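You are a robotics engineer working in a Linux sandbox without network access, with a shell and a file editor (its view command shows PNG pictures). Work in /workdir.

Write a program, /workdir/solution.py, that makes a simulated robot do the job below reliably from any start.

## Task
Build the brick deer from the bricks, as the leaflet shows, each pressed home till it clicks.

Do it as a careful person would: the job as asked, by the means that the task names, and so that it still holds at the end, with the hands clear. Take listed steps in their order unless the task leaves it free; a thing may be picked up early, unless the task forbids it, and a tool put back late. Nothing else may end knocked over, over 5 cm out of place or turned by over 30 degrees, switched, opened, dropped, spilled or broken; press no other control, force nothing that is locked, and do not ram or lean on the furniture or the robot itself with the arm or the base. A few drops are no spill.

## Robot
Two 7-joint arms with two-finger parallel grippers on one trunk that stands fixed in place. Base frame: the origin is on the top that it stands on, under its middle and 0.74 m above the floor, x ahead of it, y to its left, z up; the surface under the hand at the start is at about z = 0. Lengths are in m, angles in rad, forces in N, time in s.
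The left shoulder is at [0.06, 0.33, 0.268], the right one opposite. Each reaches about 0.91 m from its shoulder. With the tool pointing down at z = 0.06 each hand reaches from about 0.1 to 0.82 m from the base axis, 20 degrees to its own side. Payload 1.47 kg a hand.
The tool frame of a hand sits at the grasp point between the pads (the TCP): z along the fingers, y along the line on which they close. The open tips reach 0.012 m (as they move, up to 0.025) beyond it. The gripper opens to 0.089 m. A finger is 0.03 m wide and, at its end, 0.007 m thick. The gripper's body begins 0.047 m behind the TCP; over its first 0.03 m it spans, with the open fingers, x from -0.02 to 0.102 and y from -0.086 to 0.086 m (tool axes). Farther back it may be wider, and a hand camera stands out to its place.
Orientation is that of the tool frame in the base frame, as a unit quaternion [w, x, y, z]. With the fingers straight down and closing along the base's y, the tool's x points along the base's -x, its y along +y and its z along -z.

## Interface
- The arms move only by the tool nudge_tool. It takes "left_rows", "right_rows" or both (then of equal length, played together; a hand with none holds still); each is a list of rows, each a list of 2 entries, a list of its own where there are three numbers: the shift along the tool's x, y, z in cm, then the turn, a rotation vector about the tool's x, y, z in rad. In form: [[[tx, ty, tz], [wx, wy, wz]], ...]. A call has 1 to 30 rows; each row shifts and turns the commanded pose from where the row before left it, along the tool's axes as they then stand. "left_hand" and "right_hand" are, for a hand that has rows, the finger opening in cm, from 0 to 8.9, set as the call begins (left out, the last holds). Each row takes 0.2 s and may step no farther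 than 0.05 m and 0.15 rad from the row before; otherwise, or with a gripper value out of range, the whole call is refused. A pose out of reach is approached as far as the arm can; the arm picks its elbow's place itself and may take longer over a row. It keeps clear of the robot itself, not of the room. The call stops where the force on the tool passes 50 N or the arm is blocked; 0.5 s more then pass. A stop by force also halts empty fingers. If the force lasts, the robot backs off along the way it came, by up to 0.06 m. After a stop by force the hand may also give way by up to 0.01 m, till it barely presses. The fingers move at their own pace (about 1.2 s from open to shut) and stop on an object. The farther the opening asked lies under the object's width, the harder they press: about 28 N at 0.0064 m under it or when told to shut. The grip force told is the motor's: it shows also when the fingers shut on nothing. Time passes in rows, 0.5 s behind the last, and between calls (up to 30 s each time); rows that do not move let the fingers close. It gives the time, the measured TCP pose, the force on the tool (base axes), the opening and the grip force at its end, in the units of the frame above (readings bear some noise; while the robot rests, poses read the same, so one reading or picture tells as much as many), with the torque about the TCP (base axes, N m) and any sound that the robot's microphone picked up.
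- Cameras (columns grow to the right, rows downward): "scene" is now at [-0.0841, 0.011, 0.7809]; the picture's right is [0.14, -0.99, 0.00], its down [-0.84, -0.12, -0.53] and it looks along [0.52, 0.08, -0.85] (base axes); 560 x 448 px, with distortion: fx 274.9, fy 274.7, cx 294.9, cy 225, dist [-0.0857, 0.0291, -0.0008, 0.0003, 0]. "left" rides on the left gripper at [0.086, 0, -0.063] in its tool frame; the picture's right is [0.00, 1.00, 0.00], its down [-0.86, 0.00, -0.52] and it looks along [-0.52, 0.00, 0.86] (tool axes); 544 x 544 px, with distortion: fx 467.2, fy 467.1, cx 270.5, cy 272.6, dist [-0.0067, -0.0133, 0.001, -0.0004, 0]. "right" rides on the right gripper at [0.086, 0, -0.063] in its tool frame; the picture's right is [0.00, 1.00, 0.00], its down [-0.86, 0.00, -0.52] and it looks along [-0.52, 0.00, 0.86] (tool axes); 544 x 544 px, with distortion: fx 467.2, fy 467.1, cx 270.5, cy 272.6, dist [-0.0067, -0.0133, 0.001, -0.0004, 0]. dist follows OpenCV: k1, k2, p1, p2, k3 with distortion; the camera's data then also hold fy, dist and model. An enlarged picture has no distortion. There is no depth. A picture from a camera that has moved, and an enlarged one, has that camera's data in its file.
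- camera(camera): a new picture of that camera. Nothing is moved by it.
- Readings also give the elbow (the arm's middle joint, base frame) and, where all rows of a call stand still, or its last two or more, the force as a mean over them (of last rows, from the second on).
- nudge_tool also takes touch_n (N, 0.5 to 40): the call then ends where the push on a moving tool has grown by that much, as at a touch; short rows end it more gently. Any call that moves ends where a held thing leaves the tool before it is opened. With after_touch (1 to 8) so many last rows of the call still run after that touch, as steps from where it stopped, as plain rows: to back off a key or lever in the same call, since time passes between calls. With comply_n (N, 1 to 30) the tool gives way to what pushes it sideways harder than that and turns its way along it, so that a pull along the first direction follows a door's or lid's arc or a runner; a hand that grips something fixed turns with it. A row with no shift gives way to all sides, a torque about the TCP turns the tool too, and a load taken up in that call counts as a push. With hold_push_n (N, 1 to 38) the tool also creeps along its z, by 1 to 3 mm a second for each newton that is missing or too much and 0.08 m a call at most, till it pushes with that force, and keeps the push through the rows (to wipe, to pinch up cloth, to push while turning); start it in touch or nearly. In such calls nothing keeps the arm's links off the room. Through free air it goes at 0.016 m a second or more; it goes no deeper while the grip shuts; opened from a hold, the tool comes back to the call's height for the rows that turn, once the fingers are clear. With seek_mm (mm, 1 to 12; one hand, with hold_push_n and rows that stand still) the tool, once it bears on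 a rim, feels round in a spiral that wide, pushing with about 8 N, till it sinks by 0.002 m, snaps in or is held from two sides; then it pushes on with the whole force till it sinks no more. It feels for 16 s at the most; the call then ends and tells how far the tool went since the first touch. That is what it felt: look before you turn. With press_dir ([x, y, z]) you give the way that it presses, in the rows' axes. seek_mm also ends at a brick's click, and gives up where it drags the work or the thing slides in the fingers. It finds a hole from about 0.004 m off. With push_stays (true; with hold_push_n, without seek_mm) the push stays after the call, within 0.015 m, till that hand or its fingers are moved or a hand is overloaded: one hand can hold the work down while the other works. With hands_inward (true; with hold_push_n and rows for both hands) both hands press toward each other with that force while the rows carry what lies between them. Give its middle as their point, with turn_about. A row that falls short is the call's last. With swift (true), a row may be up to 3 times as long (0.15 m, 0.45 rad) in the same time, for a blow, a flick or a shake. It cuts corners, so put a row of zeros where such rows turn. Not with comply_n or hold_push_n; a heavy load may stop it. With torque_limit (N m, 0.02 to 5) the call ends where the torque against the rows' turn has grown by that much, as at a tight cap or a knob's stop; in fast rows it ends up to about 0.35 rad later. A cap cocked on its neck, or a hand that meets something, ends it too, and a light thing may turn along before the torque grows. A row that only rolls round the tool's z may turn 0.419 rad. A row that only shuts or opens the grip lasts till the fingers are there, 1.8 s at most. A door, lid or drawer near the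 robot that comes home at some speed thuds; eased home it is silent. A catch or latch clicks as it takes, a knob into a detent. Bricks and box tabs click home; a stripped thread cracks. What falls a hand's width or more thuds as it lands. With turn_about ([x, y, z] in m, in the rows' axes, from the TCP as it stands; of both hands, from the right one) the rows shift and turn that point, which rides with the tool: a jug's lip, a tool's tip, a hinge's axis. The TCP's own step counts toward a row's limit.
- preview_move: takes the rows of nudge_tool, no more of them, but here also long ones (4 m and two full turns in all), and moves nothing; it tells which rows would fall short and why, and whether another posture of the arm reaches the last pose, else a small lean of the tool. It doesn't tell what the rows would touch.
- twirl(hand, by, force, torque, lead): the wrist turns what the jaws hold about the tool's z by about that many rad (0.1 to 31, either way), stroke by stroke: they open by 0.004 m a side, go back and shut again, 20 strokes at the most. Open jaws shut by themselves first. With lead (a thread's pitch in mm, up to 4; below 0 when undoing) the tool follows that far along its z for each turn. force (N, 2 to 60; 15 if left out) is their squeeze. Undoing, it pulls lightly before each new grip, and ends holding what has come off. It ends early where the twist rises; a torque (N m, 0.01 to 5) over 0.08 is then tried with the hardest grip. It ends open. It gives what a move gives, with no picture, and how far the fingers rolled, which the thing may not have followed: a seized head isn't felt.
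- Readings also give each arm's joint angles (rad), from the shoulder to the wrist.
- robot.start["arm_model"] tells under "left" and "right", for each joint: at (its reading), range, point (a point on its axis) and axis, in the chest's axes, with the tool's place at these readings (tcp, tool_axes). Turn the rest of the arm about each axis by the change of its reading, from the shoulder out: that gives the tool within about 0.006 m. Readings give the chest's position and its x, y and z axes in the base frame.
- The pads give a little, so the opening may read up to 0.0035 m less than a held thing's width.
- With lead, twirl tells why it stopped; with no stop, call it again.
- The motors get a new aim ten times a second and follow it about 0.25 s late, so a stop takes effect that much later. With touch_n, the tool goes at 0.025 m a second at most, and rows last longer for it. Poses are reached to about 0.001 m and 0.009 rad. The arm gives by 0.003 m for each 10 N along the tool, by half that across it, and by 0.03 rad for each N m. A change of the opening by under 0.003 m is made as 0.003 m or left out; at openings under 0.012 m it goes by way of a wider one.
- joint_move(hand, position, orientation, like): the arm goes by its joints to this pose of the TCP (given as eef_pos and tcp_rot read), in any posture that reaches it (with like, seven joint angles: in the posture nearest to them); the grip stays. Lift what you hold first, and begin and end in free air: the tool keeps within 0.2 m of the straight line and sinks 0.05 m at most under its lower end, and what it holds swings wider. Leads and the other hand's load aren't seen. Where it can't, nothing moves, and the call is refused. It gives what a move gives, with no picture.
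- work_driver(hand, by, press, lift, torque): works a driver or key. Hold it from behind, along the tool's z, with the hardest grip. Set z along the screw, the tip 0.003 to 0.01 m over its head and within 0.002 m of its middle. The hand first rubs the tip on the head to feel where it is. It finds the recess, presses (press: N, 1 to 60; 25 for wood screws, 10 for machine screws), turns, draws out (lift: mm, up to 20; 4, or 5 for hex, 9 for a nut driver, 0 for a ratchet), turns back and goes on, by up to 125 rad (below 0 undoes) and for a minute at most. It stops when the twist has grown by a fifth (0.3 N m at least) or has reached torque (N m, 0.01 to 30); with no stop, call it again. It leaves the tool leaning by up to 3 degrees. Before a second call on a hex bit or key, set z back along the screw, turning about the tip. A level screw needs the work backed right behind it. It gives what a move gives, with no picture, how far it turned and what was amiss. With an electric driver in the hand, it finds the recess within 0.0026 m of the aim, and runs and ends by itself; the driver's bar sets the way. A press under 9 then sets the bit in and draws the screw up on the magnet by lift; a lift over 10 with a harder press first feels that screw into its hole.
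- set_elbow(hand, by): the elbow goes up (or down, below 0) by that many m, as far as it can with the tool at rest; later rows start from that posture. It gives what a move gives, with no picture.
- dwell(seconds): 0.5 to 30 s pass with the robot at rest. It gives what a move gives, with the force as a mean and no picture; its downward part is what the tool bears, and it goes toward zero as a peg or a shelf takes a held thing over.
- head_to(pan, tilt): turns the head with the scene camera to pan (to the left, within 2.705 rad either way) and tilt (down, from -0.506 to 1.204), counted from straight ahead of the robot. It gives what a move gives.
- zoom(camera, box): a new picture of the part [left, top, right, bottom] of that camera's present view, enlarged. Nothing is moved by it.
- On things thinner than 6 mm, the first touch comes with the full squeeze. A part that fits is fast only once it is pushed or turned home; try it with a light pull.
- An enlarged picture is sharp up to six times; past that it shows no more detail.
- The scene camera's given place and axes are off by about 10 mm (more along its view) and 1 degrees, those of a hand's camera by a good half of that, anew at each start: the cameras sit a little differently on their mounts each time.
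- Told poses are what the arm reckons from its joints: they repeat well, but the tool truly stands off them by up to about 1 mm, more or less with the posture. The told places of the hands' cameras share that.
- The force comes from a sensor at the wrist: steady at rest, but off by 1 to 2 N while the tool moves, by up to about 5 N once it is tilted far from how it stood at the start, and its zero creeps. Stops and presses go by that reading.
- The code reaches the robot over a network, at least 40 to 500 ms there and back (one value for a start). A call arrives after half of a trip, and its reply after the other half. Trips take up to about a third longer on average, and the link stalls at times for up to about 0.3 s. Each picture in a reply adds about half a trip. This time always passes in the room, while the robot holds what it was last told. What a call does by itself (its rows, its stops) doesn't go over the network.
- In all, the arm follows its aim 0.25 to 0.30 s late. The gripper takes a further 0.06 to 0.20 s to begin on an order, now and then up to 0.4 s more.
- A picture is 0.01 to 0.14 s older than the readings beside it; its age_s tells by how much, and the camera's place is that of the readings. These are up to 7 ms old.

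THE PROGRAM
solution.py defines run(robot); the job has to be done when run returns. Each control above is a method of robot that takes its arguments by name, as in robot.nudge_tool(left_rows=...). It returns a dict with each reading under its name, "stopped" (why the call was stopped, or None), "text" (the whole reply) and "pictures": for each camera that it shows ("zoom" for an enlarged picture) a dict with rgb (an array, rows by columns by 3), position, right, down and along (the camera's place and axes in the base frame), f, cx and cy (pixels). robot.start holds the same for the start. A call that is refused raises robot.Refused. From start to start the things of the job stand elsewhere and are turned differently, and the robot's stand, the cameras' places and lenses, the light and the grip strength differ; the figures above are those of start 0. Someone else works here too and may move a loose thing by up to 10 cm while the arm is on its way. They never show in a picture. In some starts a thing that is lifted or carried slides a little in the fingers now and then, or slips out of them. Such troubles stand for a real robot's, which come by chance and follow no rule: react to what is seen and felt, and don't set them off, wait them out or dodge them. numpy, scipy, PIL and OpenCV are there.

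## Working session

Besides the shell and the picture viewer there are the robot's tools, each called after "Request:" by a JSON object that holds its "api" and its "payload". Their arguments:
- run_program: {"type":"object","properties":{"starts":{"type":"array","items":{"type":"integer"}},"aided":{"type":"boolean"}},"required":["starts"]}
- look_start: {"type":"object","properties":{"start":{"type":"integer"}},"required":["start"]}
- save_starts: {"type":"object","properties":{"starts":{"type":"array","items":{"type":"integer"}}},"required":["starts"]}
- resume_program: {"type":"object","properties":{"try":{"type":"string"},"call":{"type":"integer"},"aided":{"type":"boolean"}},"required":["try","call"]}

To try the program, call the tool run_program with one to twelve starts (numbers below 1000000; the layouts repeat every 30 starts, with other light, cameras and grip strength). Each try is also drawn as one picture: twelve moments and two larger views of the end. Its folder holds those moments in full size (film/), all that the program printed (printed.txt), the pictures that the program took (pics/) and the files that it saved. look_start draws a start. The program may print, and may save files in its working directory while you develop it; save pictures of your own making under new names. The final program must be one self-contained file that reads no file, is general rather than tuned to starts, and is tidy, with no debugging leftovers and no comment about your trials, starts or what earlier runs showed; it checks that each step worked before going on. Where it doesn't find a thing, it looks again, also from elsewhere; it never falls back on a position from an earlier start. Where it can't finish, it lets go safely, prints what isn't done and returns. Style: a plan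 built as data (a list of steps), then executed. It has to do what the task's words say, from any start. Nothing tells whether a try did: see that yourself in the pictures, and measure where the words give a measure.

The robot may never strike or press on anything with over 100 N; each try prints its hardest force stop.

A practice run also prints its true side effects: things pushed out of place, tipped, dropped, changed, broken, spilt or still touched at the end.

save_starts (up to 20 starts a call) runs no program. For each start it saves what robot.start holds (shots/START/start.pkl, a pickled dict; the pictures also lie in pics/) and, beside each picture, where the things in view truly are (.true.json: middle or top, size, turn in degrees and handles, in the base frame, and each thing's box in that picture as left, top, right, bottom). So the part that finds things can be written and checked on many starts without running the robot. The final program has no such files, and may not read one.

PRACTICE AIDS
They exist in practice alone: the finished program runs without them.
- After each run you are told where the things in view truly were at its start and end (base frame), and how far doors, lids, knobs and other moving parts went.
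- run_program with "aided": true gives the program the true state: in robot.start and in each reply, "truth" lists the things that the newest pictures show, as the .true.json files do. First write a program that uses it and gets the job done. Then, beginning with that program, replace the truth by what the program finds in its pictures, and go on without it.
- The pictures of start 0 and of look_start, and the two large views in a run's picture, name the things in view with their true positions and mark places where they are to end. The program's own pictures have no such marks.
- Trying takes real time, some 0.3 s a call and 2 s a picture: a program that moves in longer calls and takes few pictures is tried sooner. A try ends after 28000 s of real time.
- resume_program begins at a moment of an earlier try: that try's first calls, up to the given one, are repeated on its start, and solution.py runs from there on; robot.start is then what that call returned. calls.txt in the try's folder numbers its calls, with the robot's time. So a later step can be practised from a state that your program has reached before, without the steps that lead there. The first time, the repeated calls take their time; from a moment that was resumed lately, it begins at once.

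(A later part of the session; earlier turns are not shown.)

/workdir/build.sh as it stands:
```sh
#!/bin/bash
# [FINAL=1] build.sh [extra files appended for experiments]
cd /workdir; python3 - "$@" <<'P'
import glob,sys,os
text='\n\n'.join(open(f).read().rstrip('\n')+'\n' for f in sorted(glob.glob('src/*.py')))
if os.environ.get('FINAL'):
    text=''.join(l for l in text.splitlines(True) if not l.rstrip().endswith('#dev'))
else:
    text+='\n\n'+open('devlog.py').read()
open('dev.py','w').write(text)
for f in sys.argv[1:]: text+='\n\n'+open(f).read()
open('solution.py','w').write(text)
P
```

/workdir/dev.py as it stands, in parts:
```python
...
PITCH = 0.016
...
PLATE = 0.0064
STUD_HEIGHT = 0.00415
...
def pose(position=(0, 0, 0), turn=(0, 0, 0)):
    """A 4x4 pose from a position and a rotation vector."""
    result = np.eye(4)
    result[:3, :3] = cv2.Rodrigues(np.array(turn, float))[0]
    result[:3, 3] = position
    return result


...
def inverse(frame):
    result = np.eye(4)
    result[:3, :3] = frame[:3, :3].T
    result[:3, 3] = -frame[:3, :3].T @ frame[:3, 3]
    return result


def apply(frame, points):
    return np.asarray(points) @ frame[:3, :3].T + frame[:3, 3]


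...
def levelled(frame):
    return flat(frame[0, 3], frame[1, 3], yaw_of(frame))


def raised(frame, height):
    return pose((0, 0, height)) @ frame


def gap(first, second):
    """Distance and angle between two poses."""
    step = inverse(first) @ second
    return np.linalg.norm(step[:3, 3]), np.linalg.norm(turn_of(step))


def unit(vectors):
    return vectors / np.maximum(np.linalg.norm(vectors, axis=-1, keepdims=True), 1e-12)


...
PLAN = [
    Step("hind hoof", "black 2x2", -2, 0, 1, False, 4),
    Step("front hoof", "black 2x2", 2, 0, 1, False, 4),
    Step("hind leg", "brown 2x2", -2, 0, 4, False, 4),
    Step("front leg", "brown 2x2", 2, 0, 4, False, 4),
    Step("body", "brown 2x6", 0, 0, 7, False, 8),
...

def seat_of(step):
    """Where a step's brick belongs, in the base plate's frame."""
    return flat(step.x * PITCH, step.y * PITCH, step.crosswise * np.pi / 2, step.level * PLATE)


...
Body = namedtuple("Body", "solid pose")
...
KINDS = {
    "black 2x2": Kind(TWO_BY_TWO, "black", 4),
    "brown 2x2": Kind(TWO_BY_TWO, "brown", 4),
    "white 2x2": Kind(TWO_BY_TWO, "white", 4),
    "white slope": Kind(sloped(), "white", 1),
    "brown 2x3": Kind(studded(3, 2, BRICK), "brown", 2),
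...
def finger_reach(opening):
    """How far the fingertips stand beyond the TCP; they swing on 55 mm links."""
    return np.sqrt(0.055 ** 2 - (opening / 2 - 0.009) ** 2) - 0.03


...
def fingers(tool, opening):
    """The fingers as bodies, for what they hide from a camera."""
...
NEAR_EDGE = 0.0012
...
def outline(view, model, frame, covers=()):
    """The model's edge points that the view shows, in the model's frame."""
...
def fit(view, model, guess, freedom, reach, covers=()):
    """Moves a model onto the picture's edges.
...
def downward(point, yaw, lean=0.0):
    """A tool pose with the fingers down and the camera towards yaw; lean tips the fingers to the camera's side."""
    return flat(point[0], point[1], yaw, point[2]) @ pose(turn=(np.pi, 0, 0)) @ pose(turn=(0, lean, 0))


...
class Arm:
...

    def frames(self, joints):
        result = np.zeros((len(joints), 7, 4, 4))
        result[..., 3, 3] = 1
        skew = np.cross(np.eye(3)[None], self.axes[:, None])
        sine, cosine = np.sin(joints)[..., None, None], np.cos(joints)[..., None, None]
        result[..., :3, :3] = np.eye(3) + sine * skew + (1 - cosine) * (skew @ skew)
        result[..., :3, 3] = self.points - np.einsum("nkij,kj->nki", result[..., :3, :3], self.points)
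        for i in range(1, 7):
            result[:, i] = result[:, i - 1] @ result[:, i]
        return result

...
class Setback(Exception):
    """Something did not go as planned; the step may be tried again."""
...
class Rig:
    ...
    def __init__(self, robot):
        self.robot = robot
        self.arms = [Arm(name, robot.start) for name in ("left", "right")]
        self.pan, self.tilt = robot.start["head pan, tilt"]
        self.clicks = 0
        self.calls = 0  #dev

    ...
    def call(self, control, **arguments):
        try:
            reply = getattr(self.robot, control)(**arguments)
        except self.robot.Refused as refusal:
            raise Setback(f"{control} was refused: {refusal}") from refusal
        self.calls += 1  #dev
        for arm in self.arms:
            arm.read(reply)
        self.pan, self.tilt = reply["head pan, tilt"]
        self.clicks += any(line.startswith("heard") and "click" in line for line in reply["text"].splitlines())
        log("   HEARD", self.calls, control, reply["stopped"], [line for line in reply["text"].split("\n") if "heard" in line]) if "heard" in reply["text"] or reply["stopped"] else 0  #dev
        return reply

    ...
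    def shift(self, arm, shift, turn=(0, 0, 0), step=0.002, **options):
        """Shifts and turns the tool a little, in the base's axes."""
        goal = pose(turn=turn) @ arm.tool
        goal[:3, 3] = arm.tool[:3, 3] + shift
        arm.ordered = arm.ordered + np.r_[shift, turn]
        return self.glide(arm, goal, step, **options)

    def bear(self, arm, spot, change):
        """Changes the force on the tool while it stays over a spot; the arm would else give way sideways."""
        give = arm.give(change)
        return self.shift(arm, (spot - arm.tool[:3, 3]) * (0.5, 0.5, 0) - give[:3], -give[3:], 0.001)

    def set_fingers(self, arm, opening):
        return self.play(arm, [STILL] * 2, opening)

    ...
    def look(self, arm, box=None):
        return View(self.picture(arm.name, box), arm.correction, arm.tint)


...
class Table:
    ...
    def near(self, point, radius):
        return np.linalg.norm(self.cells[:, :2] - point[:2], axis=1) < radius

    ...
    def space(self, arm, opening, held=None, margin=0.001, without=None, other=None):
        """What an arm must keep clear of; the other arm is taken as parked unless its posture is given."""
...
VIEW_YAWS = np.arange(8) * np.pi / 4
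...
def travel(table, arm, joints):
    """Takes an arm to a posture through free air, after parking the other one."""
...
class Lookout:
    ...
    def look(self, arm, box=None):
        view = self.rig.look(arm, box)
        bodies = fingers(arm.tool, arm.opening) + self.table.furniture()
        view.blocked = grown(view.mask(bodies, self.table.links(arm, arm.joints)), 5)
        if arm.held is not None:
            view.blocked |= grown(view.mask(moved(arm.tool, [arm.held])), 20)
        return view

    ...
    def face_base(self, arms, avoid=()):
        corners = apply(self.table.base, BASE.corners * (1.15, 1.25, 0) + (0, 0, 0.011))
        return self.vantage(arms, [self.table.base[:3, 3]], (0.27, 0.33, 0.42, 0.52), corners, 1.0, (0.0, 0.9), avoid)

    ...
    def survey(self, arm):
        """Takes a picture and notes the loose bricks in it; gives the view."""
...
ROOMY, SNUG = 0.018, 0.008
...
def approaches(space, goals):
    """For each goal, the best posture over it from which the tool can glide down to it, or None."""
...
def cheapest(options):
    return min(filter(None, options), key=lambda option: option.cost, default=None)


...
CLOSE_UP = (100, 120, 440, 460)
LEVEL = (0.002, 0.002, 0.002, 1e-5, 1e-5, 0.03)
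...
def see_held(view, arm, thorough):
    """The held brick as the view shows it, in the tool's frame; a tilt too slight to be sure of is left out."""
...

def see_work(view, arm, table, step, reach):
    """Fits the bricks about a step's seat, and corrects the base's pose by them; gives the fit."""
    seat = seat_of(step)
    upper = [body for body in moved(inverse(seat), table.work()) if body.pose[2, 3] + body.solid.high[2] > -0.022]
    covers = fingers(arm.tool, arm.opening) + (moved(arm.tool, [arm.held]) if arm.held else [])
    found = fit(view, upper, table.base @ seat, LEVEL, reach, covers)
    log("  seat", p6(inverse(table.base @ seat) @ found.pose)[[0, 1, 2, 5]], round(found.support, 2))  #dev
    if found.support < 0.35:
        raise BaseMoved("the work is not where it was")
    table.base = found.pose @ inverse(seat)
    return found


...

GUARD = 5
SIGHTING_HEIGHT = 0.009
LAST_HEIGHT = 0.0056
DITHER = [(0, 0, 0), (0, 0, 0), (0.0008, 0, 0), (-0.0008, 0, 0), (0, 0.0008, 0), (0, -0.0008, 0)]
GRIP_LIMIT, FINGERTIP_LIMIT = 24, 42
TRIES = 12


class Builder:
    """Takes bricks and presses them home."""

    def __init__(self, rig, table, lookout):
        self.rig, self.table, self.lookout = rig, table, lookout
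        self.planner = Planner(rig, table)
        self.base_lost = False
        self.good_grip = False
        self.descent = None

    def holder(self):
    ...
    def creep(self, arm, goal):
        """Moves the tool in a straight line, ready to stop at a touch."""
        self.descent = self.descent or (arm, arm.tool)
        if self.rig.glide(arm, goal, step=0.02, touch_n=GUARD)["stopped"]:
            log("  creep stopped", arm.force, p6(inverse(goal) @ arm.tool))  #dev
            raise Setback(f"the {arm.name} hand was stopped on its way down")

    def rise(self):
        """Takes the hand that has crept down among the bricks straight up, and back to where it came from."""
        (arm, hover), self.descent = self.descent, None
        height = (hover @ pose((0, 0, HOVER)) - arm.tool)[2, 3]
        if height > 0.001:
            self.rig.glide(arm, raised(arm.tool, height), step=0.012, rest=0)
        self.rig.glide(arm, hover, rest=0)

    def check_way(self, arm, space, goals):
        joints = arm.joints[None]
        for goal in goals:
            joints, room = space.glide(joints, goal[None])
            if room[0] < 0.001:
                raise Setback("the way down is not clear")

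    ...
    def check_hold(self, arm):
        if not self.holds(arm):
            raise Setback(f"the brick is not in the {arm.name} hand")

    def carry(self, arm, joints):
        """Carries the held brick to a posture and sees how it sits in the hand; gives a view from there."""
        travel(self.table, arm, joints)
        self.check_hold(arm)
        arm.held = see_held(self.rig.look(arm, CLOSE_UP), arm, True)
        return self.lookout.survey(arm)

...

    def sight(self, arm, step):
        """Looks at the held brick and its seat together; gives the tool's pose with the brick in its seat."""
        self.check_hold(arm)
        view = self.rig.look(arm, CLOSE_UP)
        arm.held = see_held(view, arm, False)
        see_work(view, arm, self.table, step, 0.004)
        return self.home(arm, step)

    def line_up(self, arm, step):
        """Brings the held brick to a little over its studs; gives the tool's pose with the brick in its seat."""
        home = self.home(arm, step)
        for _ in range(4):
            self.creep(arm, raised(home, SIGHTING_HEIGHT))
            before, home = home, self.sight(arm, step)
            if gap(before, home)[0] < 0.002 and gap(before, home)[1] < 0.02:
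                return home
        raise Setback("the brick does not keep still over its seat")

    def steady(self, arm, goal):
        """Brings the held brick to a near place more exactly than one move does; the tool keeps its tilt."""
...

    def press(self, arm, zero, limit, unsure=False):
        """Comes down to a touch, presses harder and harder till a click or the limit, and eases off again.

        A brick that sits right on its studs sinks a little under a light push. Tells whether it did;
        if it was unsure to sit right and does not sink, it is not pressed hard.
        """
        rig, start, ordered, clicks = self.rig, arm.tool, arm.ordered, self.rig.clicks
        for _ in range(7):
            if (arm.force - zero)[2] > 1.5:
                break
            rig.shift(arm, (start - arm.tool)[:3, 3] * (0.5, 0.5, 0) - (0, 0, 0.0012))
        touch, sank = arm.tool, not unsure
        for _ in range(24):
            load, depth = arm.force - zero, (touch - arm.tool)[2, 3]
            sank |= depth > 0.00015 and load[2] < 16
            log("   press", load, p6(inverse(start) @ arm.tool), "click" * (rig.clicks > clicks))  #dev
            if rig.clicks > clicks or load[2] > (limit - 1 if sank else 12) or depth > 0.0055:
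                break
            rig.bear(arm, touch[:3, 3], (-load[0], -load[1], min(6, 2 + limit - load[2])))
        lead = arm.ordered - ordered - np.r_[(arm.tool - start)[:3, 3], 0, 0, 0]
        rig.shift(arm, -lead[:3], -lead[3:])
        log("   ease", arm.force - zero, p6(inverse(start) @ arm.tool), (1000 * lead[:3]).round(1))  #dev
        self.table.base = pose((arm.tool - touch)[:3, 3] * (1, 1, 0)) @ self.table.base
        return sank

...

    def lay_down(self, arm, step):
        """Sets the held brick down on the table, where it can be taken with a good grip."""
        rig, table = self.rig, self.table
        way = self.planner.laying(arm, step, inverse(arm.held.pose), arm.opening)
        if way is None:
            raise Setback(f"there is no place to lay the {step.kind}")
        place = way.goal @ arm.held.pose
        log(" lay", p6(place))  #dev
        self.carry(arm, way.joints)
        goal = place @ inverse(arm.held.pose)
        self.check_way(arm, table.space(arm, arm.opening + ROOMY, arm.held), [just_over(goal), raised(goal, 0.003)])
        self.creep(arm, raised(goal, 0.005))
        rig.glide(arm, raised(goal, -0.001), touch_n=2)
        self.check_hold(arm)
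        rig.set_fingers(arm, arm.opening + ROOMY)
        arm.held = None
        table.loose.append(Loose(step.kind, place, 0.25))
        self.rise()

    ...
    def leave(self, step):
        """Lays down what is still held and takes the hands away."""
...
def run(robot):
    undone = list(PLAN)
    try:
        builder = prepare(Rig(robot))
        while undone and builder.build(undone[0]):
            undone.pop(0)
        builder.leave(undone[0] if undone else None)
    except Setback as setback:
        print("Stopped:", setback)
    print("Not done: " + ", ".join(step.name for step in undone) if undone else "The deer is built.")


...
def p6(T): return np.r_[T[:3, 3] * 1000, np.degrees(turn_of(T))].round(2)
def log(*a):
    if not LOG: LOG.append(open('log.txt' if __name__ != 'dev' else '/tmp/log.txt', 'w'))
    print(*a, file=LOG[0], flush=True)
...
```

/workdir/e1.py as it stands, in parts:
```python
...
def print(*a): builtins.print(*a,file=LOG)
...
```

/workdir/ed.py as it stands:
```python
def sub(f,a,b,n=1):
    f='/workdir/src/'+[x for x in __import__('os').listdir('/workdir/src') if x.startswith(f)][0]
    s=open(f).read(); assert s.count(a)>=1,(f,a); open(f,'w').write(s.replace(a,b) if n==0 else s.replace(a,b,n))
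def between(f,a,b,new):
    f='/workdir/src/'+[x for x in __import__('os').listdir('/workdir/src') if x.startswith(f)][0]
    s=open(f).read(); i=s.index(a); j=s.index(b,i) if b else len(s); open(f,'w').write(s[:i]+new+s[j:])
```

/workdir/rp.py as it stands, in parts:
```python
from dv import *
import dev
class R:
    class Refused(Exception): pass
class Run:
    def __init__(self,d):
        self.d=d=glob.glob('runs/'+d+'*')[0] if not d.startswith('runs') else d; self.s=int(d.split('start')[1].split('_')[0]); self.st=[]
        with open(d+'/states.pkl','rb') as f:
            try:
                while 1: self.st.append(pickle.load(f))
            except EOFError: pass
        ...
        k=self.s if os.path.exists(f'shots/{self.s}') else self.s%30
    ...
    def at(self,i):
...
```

View /tmp/a.png

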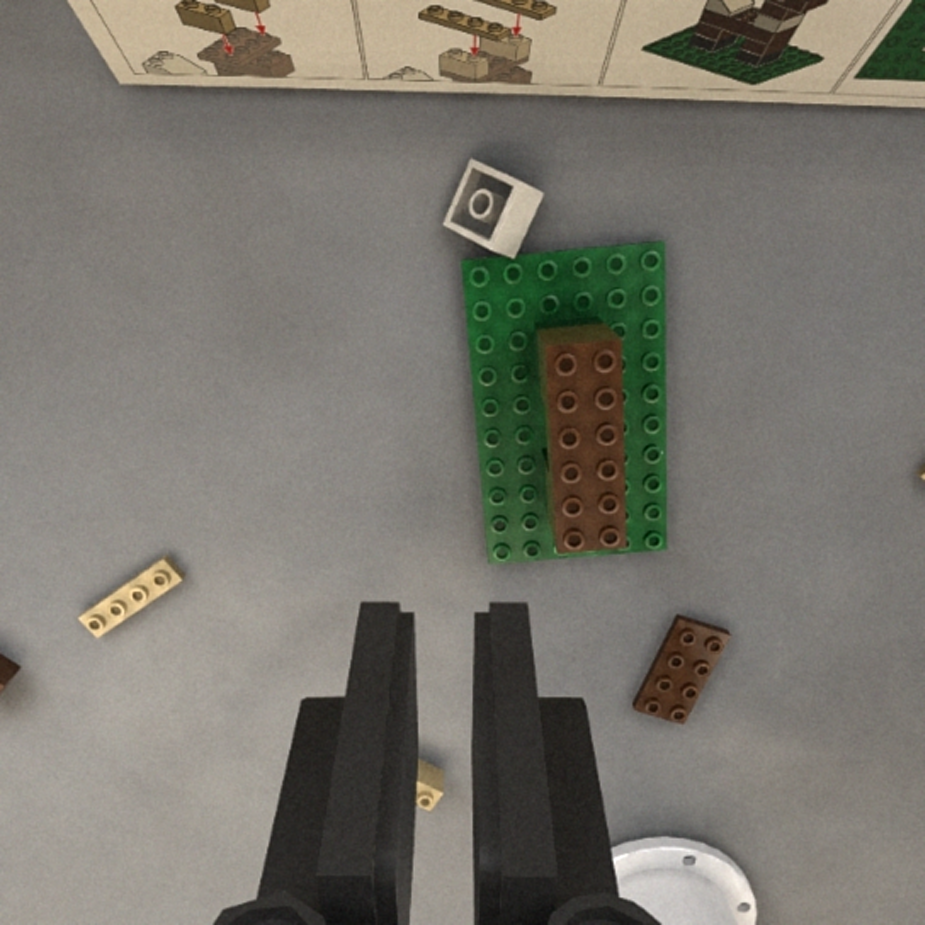

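```bash
cd /workdir && cat > /tmp/e.py <<'E'
from ed import *
between('80','GUARD = 5','class Builder:','''GUARD = 5
SIGHTING_HEIGHT = 0.009
LAST_HEIGHT = 0.0054
MOUTH_HEIGHT = 0.00375
CLICK_HEIGHT = 0.0016
# The first go is set off on purpose: resting on top of the studs tells the seat's height exactly.
OFFSETS = [(0, 0.0025, 0), (0, 0, 0), (0, 0, 0), (0.0007, 0, 0), (-0.0007, 0, 0), (0, 0.0007, 0), (0, -0.0007, 0)]
LIGHT_PUSH, GRIP_LIMIT, FINGERTIP_LIMIT = 5, 23, 42
TRIES = 12


''')
between('80','    def sight(self, arm, step):','    def line_up(','''    def sight(self, arm, step, height=None):
        """Looks at the held brick and its seat together; gives the tool's pose with the brick in its seat.

        A picture is unsure along the line of sight only; the brick's height over its seat, if known, settles that.
        """
        self.check_hold(arm)
        view = self.rig.look(arm, CLOSE_UP)
        arm.held = see_held(view, arm, False)
        found = see_work(view, arm, self.table, step, 0.004)
        if height is not None:
            ray = sight_line(view, found) + sight_line(view, fit(view, [arm.held], arm.tool, LEVEL, NEAR_EDGE, fingers(arm.tool, arm.opening)))
            error = (arm.tool - self.home(arm, step))[2, 3] - height
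            log("  settle", (1000 * error).round(2), (ray @ arm.tool[:3, :3] / ray[2]).round(2))  #dev
            self.table.base = pose(ray * error / ray[2]) @ self.table.base
        return self.home(arm, step)

''')
between('80','    def press(self, arm, zero','    def lay_down(','''    def touch(self, arm, zero):
        """Comes straight down until the tool bears on something."""
        start = arm.tool
        for _ in range(9):
            if (arm.force - zero)[2] > 1.5:
                return
            self.rig.shift(arm, (start - arm.tool)[:3, 3] * (0.5, 0.5, 0) - (0, 0, 0.0011))
        raise Setback(f"there is nothing under the {arm.name} hand")

    def ease(self, arm, lead, lift=0.0):
        """Takes back the push that has built up since the arm had this lead."""
        change = lead - arm.lead()
        self.rig.shift(arm, change[:3] + (0, 0, lift), change[3:])

    def press(self, arm, zero, allowed):
        """Presses harder and harder, without pushing sideways, until the force is what allowed() gives."""
        start = arm.tool
        for _ in range(24):
            load, limit = arm.force - zero, allowed()
            log("   press", load, p6(inverse(start) @ arm.tool), limit)  #dev
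            if load[2] > limit - 1 or (start - arm.tool)[2, 3] > 0.006:
                break
            self.rig.bear(arm, start[:3, 3], (-load[0], -load[1], min(6, 2 + limit - load[2])))
        self.table.base = pose((arm.tool - start)[:3, 3] * (1, 1, 0)) @ self.table.base

    def seat(self, arm, step):
        """Feels the held brick onto its studs and presses it down; tells whether it clicked home."""
        rig = self.rig
        home = self.line_up(arm, step)
        zero, top, clicks = arm.force, -np.inf, rig.clicks

        def height():
            return arm.tool[2, 3] - top + STUD_HEIGHT

        def allowed():
            nonlocal clicks
            if height() > CLICK_HEIGHT:
                clicks = rig.clicks
            if rig.clicks > clicks:
                return 0
            return LIGHT_PUSH if height() > MOUTH_HEIGHT else min(GRIP_LIMIT, 6 + 4 * step.studs)

        for offset in OFFSETS:
            self.steady(arm, raised(home, LAST_HEIGHT) @ pose(offset))
            lead = arm.lead()
            self.touch(arm, zero)
            log("  touch", (1000 * (arm.tool - home)[2, 3]).round(2), p6(inverse(home) @ arm.tool)[:2], arm.force - zero)  #dev
            if height() < STUD_HEIGHT + 0.0005:
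                self.press(arm, zero, allowed)
            if height() < MOUTH_HEIGHT:
                self.ease(arm, lead)
                log("   ease", arm.force - zero, (1000 * height()).round(2), rig.clicks > clicks)  #dev
                keep = arm.held, self.table.base; log("  BIAS", step.kind, p6(inverse(self.sight(arm, step)) @ arm.tool)); arm.held, self.table.base = keep  #dev
                return rig.clicks > clicks
            top = max(top, arm.tool[2, 3])
            home = self.sight(arm, step, height())
            self.ease(arm, lead, 0.0013)
        raise Setback("the brick does not go onto its studs")

    def put(self, arm, step, way):
        """Carries the held brick to its seat, presses it on and lets go."""
        table = self.table
        see_work(self.carry(arm, way.joints), arm, table, step, 0.007)
        opening = arm.opening + SNUG
        self.check_way(arm, table.space(arm, opening), [self.home(arm, step)])
        self.good_grip = False
        self.clicked = self.seat(arm, step)
        self.rig.set_fingers(arm, opening)
        arm.held = None
        table.built.append(Body(KINDS[step.kind].solid, seat_of(step)))
        self.rise()

    def firm(self, step, spot, limit, opening=0.0):
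        """Presses with the fingertips on studs at a spot of the base plate's frame; tells whether something clicked."""
        rig, table, clicks = self.rig, self.table, self.rig.clicks
        spot = inverse(table.base) @ table.base @ pose(spot)
        tools = [downward(spot[:3, 3], yaw) @ pose((0, 0, -finger_reach(opening) - 0.006)) for yaw in (0, np.pi)]
        options = [(cheapest(approaches(table.space(arm, opening), [table.base @ tool for tool in tools])), arm) for arm in rig.arms]
        way, arm = min(((way, arm) for way, arm in options if way), key=lambda pair: pair[0].cost + gap(pair[1].tool, table.base)[0], default=(None, None))
        if way is None:
            raise Setback("no hand can press there")
        tool = inverse(table.base) @ way.goal
        rig.set_fingers(arm, opening)
        travel(table, arm, way.joints)
        see_work(self.lookout.survey(arm), arm, table, step, 0.007)
        self.creep(arm, table.base @ tool)
        zero, lead = arm.force, arm.lead()
        self.touch(arm, zero)
        self.press(arm, zero, lambda: limit)
        self.ease(arm, lead, 0.002)
        self.rise()
        return rig.clicks > clicks

    def confirm(self, step):
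        """Presses the last brick home if it has not clicked yet, and checks by sight that it sits in its seat."""
        table = self.table
        if not self.clicked:
            top = apply(seat_of(step), KINDS[step.kind].solid.studs.mean(0)) + (0, 0, STUD_HEIGHT)
            self.clicked = self.firm(step, top, min(FINGERTIP_LIMIT, 7 + 4.5 * step.studs))
        arm = min(self.rig.arms, key=lambda arm: gap(arm.tool, table.base)[0])
        for _ in range(3):
            found = see_work(self.lookout.survey(arm), arm, table, step, 0.005)
            table.base = levelled(table.base)
            own = found.agrees[found.outline.owner == found.outline.owner.max()]
            log("  confirm", len(own), own.mean().round(2))  #dev
            if own.mean() > 0.45:
                return True
            arm = self.lookout.face_base(self.rig.arms, [arm.tool])
        table.built.pop()
        table.interest[table.near(table.base[:3, 3], 0.25)] += 0.5
        return False

''')
sub('80','''def see_work(''','''def sight_line(view, found):
    """The direction in which the view sees the edges that a fit rests on."""
    return unit(apply(found.pose, np.average(found.outline.points, 0, found.agrees + 1e-3)) - view.eye)


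def see_work(''')
sub('80',"        self.good_grip = False\n        self.descent","        self.good_grip = False\n        self.clicked = False\n        self.descent")
sub('40','''    def frames(self, joints):''','''    def lead(self):
        """How far the small shifts that were ordered have run ahead of the tool, but for a constant."""
        return self.ordered - np.r_[self.tool[:3, 3], 0, 0, 0]

    def frames(self, joints):''')
E
python3 /tmp/e.py && ./build.sh && cat > t17.py <<'E'
from rp import *
import re
# ray-invariant residual of after-click pictures, for three choices of ray
for d in ('runs/021_start0','runs/022_start29','runs/022_start22'):
  r=Run(d)
  for i,s in enumerate(r.st[:-1]):
    if 'zoom' in r.fs[i] and any(s['held']) and r.st[i+1]['built']==s['built']+1:
        rig,t,lo,b,arm,v=r.at(i); step=PLAN[s['built']]
        arm.held=see_held(v,arm,False); f=see_work(v,arm,t,step,0.004)
        h=fit(v,[arm.held],arm.tool,LEVEL,NEAR_EDGE,fingers(arm.tool,arm.opening))
        e=((arm.tool-b.home(arm,step))@arm.held.pose)[:3,3]; R=arm.tool[:3,:3]
        out=[]
        for ray in (sight_line(v,f),sight_line(v,h),sight_line(v,f)+sight_line(v,h)):
            out+=[(1000*(e-ray*e[2]/ray[2])@R)[0],(ray@R/ray[2])[0]]
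        print(step.name[:12].ljust(12),(1000*e@R).round(2),np.round(out,2))
E
python3 t17.py
```

```text
hind hoof    [-0.39 -0.16  0.08] [-0.33  0.68 -0.31  1.01 -0.32  0.83]
front hoof   [-0.45 -0.1   0.3 ] [-0.26  0.62 -0.15  1.01 -0.21  0.79]
hind leg     [ 0.22 -0.06 -0.25] [ 0.06  0.62 -0.04  1.02  0.02  0.8 ]
front leg    [ 0.14 -0.14 -0.42] [-0.13  0.64 -0.28  1.02 -0.2   0.81]
body         [-0.03 -0.16 -0.01] [-0.04  0.31 -0.05  0.79 -0.04  0.53]
tail         [-0.43 -0.02  0.26] [-0.31  0.47 -0.18  0.97 -0.25  0.69]
chest        [-0.1  -0.03  0.13] [-0.03  0.56  0.04  1.02  0.    0.76]
neck         [-0.26 -0.06  0.24] [-0.11  0.65 -0.02  1.   -0.07  0.81]
head         [-0.31 -0.07  0.72] [0.12 0.59 0.34 0.9  0.22 0.73]
brow         [-0.23  0.03 -0.06] [-0.27  0.76 -0.29  1.09 -0.28  0.92]
right antler [-0.08 -0.2   0.03] [-0.05  0.87 -0.04  1.12 -0.05  0.99]
left antler' [ 0.17 -0.06 -0.18] [ 0.02  0.82 -0.    0.94  0.01  0.88]
right antler [ 0.06 -0.02 -0.18] [-0.08  0.8  -0.09  0.84 -0.09  0.82]
hind hoof    [-0.59  0.23  0.31] [-0.38  0.69 -0.28  1.03 -0.34  0.85]
front hoof   [-0.76  0.12  0.41] [-0.48  0.69 -0.35  1.02 -0.42  0.84]
hind leg     [ 0.09  0.22 -0.25] [-0.06  0.62 -0.16  0.99 -0.11  0.79]
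front leg    [ 0.22 -0.03 -0.25] [ 0.07  0.61 -0.02  0.98  0.03  0.77]
body         [ 0.43  0.29 -0.85] [ 0.12  0.36 -0.26  0.81 -0.05  0.57]
tail         [-0.09 -0.01  0.64] [0.25 0.55 0.56 1.05 0.39 0.77]
chest        [-0.3  -0.01 -0.26] [-0.46  0.62 -0.56  1.01 -0.5   0.8 ]
neck         [-0.61 -0.25  0.75] [-0.11  0.65  0.14  0.99  0.    0.81]
head         [ 0.37  0.63 -0.07] [0.32 0.56 0.29 0.99 0.31 0.75]
brow         [-0.12  0.14  0.3 ] [0.09 0.72 0.19 1.07 0.14 0.88]
right antler [-1.48  0.2   1.56] [-0.14  0.85  0.21  1.08  0.03  0.96]
left antler' [ 0.18  0.34 -3.8 ] [-2.04  0.58 -3.97  1.09 -2.89  0.81]
right antler [ 0.22 -0.38 -0.1 ] [0.14 0.8  0.12 0.95 0.13 0.87]
left antler' [ 0.11 -0.75 -4.6 ] [-3.68  0.82 -4.17  0.93 -3.92  0.88]
hind hoof    [-0.45 -0.02  0.22] [-0.3   0.65 -0.23  0.97 -0.27  0.8 ]
front hoof   [-0.08  0.13 -0.32] [-0.29  0.66 -0.38  0.96 -0.33  0.8 ]
hind leg     [ 0.16 -0.05 -0.28] [-0.    0.59 -0.11  0.97 -0.05  0.77]
front leg    [ 0.15 -0.03 -0.4 ] [-0.1   0.63 -0.24  0.97 -0.16  0.79]
body         [ 0.17  0.33 -1.1 ] [-0.19  0.33 -0.68  0.77 -0.41  0.53]
```

```bash
cd /workdir && cat > /tmp/e.py <<'E'
from ed import *
sub('80',"            ray = sight_line(view, found) + sight_line(view, fit(view, [arm.held], arm.tool, LEVEL, NEAR_EDGE, fingers(arm.tool, arm.opening)))\n","            ray = apply(found.pose, np.average(found.outline.points, 0, found.agrees)) - view.eye\n")
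between('80','def sight_line(','def see_work(','')
sub('45',"        self.clicks = 0\n","        self.clicks = self.pops = 0\n")
sub('45','''        self.clicks += any(line.startswith("heard") and "click" in line for line in reply["text"].splitlines())
''','''        heard = " ".join(line for line in reply["text"].splitlines() if line.startswith("heard"))
        self.clicks += heard.count("click")
        self.pops += heard.count("pop")
''')
sub('15','''

def seat_of''','''
# If a joint was heard to come apart, the finished deer is pressed once more from the top: the step whose brick
# is pressed, the spot (as above), the force, and the fingers' opening (one finger on each antler).
Firming = namedtuple("Firming", "step x y level force opening")
FIRMINGS = [
    Firming(PLAN[5], -2.5, 0, 13, 20, 0.0),
    Firming(PLAN[13], 2, 0, 24, 25, 0.041),
]


def seat_of''')
between('80','    def firm(self','        options = [(cheapest','''    def firm(self, step, spot, limit, opening=0.0):
        """Presses with the fingertips on the studs over a spot of the base plate; tells whether something clicked."""
        rig, table, clicks = self.rig, self.table, self.rig.clicks
        over = np.add(spot, (0, 0, STUD_HEIGHT + finger_reach(opening) + 0.006))
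        tools = [downward(over, yaw) for yaw in VIEW_YAWS[::4 if opening else 2]]
''')
sub('80',"studs.mean(0)) + (0, 0, STUD_HEIGHT)","studs.mean(0))")
sub('80','''        builder.leave(undone''','''        for firming in FIRMINGS if builder.rig.pops and not undone else ():
            spot = (firming.x * PITCH, firming.y * PITCH, firming.level * PLATE)
            builder.firm(firming.step, spot, firming.force, firming.opening)
        builder.leave(undone''')
E
python3 /tmp/e.py && ./build.sh && python3 -c "import dev" && cat > t18.py <<'E'
from rp import *
r=Run('runs/022_start29')
rig,t,lo,b,arm,v=r.at(len(r.st)-1)
for f in FIRMINGS:
    over=np.add((f.x*PITCH,f.y*PITCH,f.level*PLATE),(0,0,STUD_HEIGHT+finger_reach(f.opening)+0.006))
    for a in rig.arms: print(f.step.name,a.name,[w and round(w.cost,2) for w in approaches(t.space(a,f.opening),[t.base@downward(over,y) for y in VIEW_YAWS[::2]])])
E
python3 t18.py
```

```text
tail left [np.float64(1.72), None, np.float64(0.72), None]
tail right [np.float64(1.45), None, np.float64(0.44), None]
left antler's top left [np.float64(0.2), np.float64(0.0), np.float64(0.2), np.float64(0.0)]
left antler's top right [np.float64(0.2), np.float64(0.04), np.float64(0.2), np.float64(0.0)]
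```

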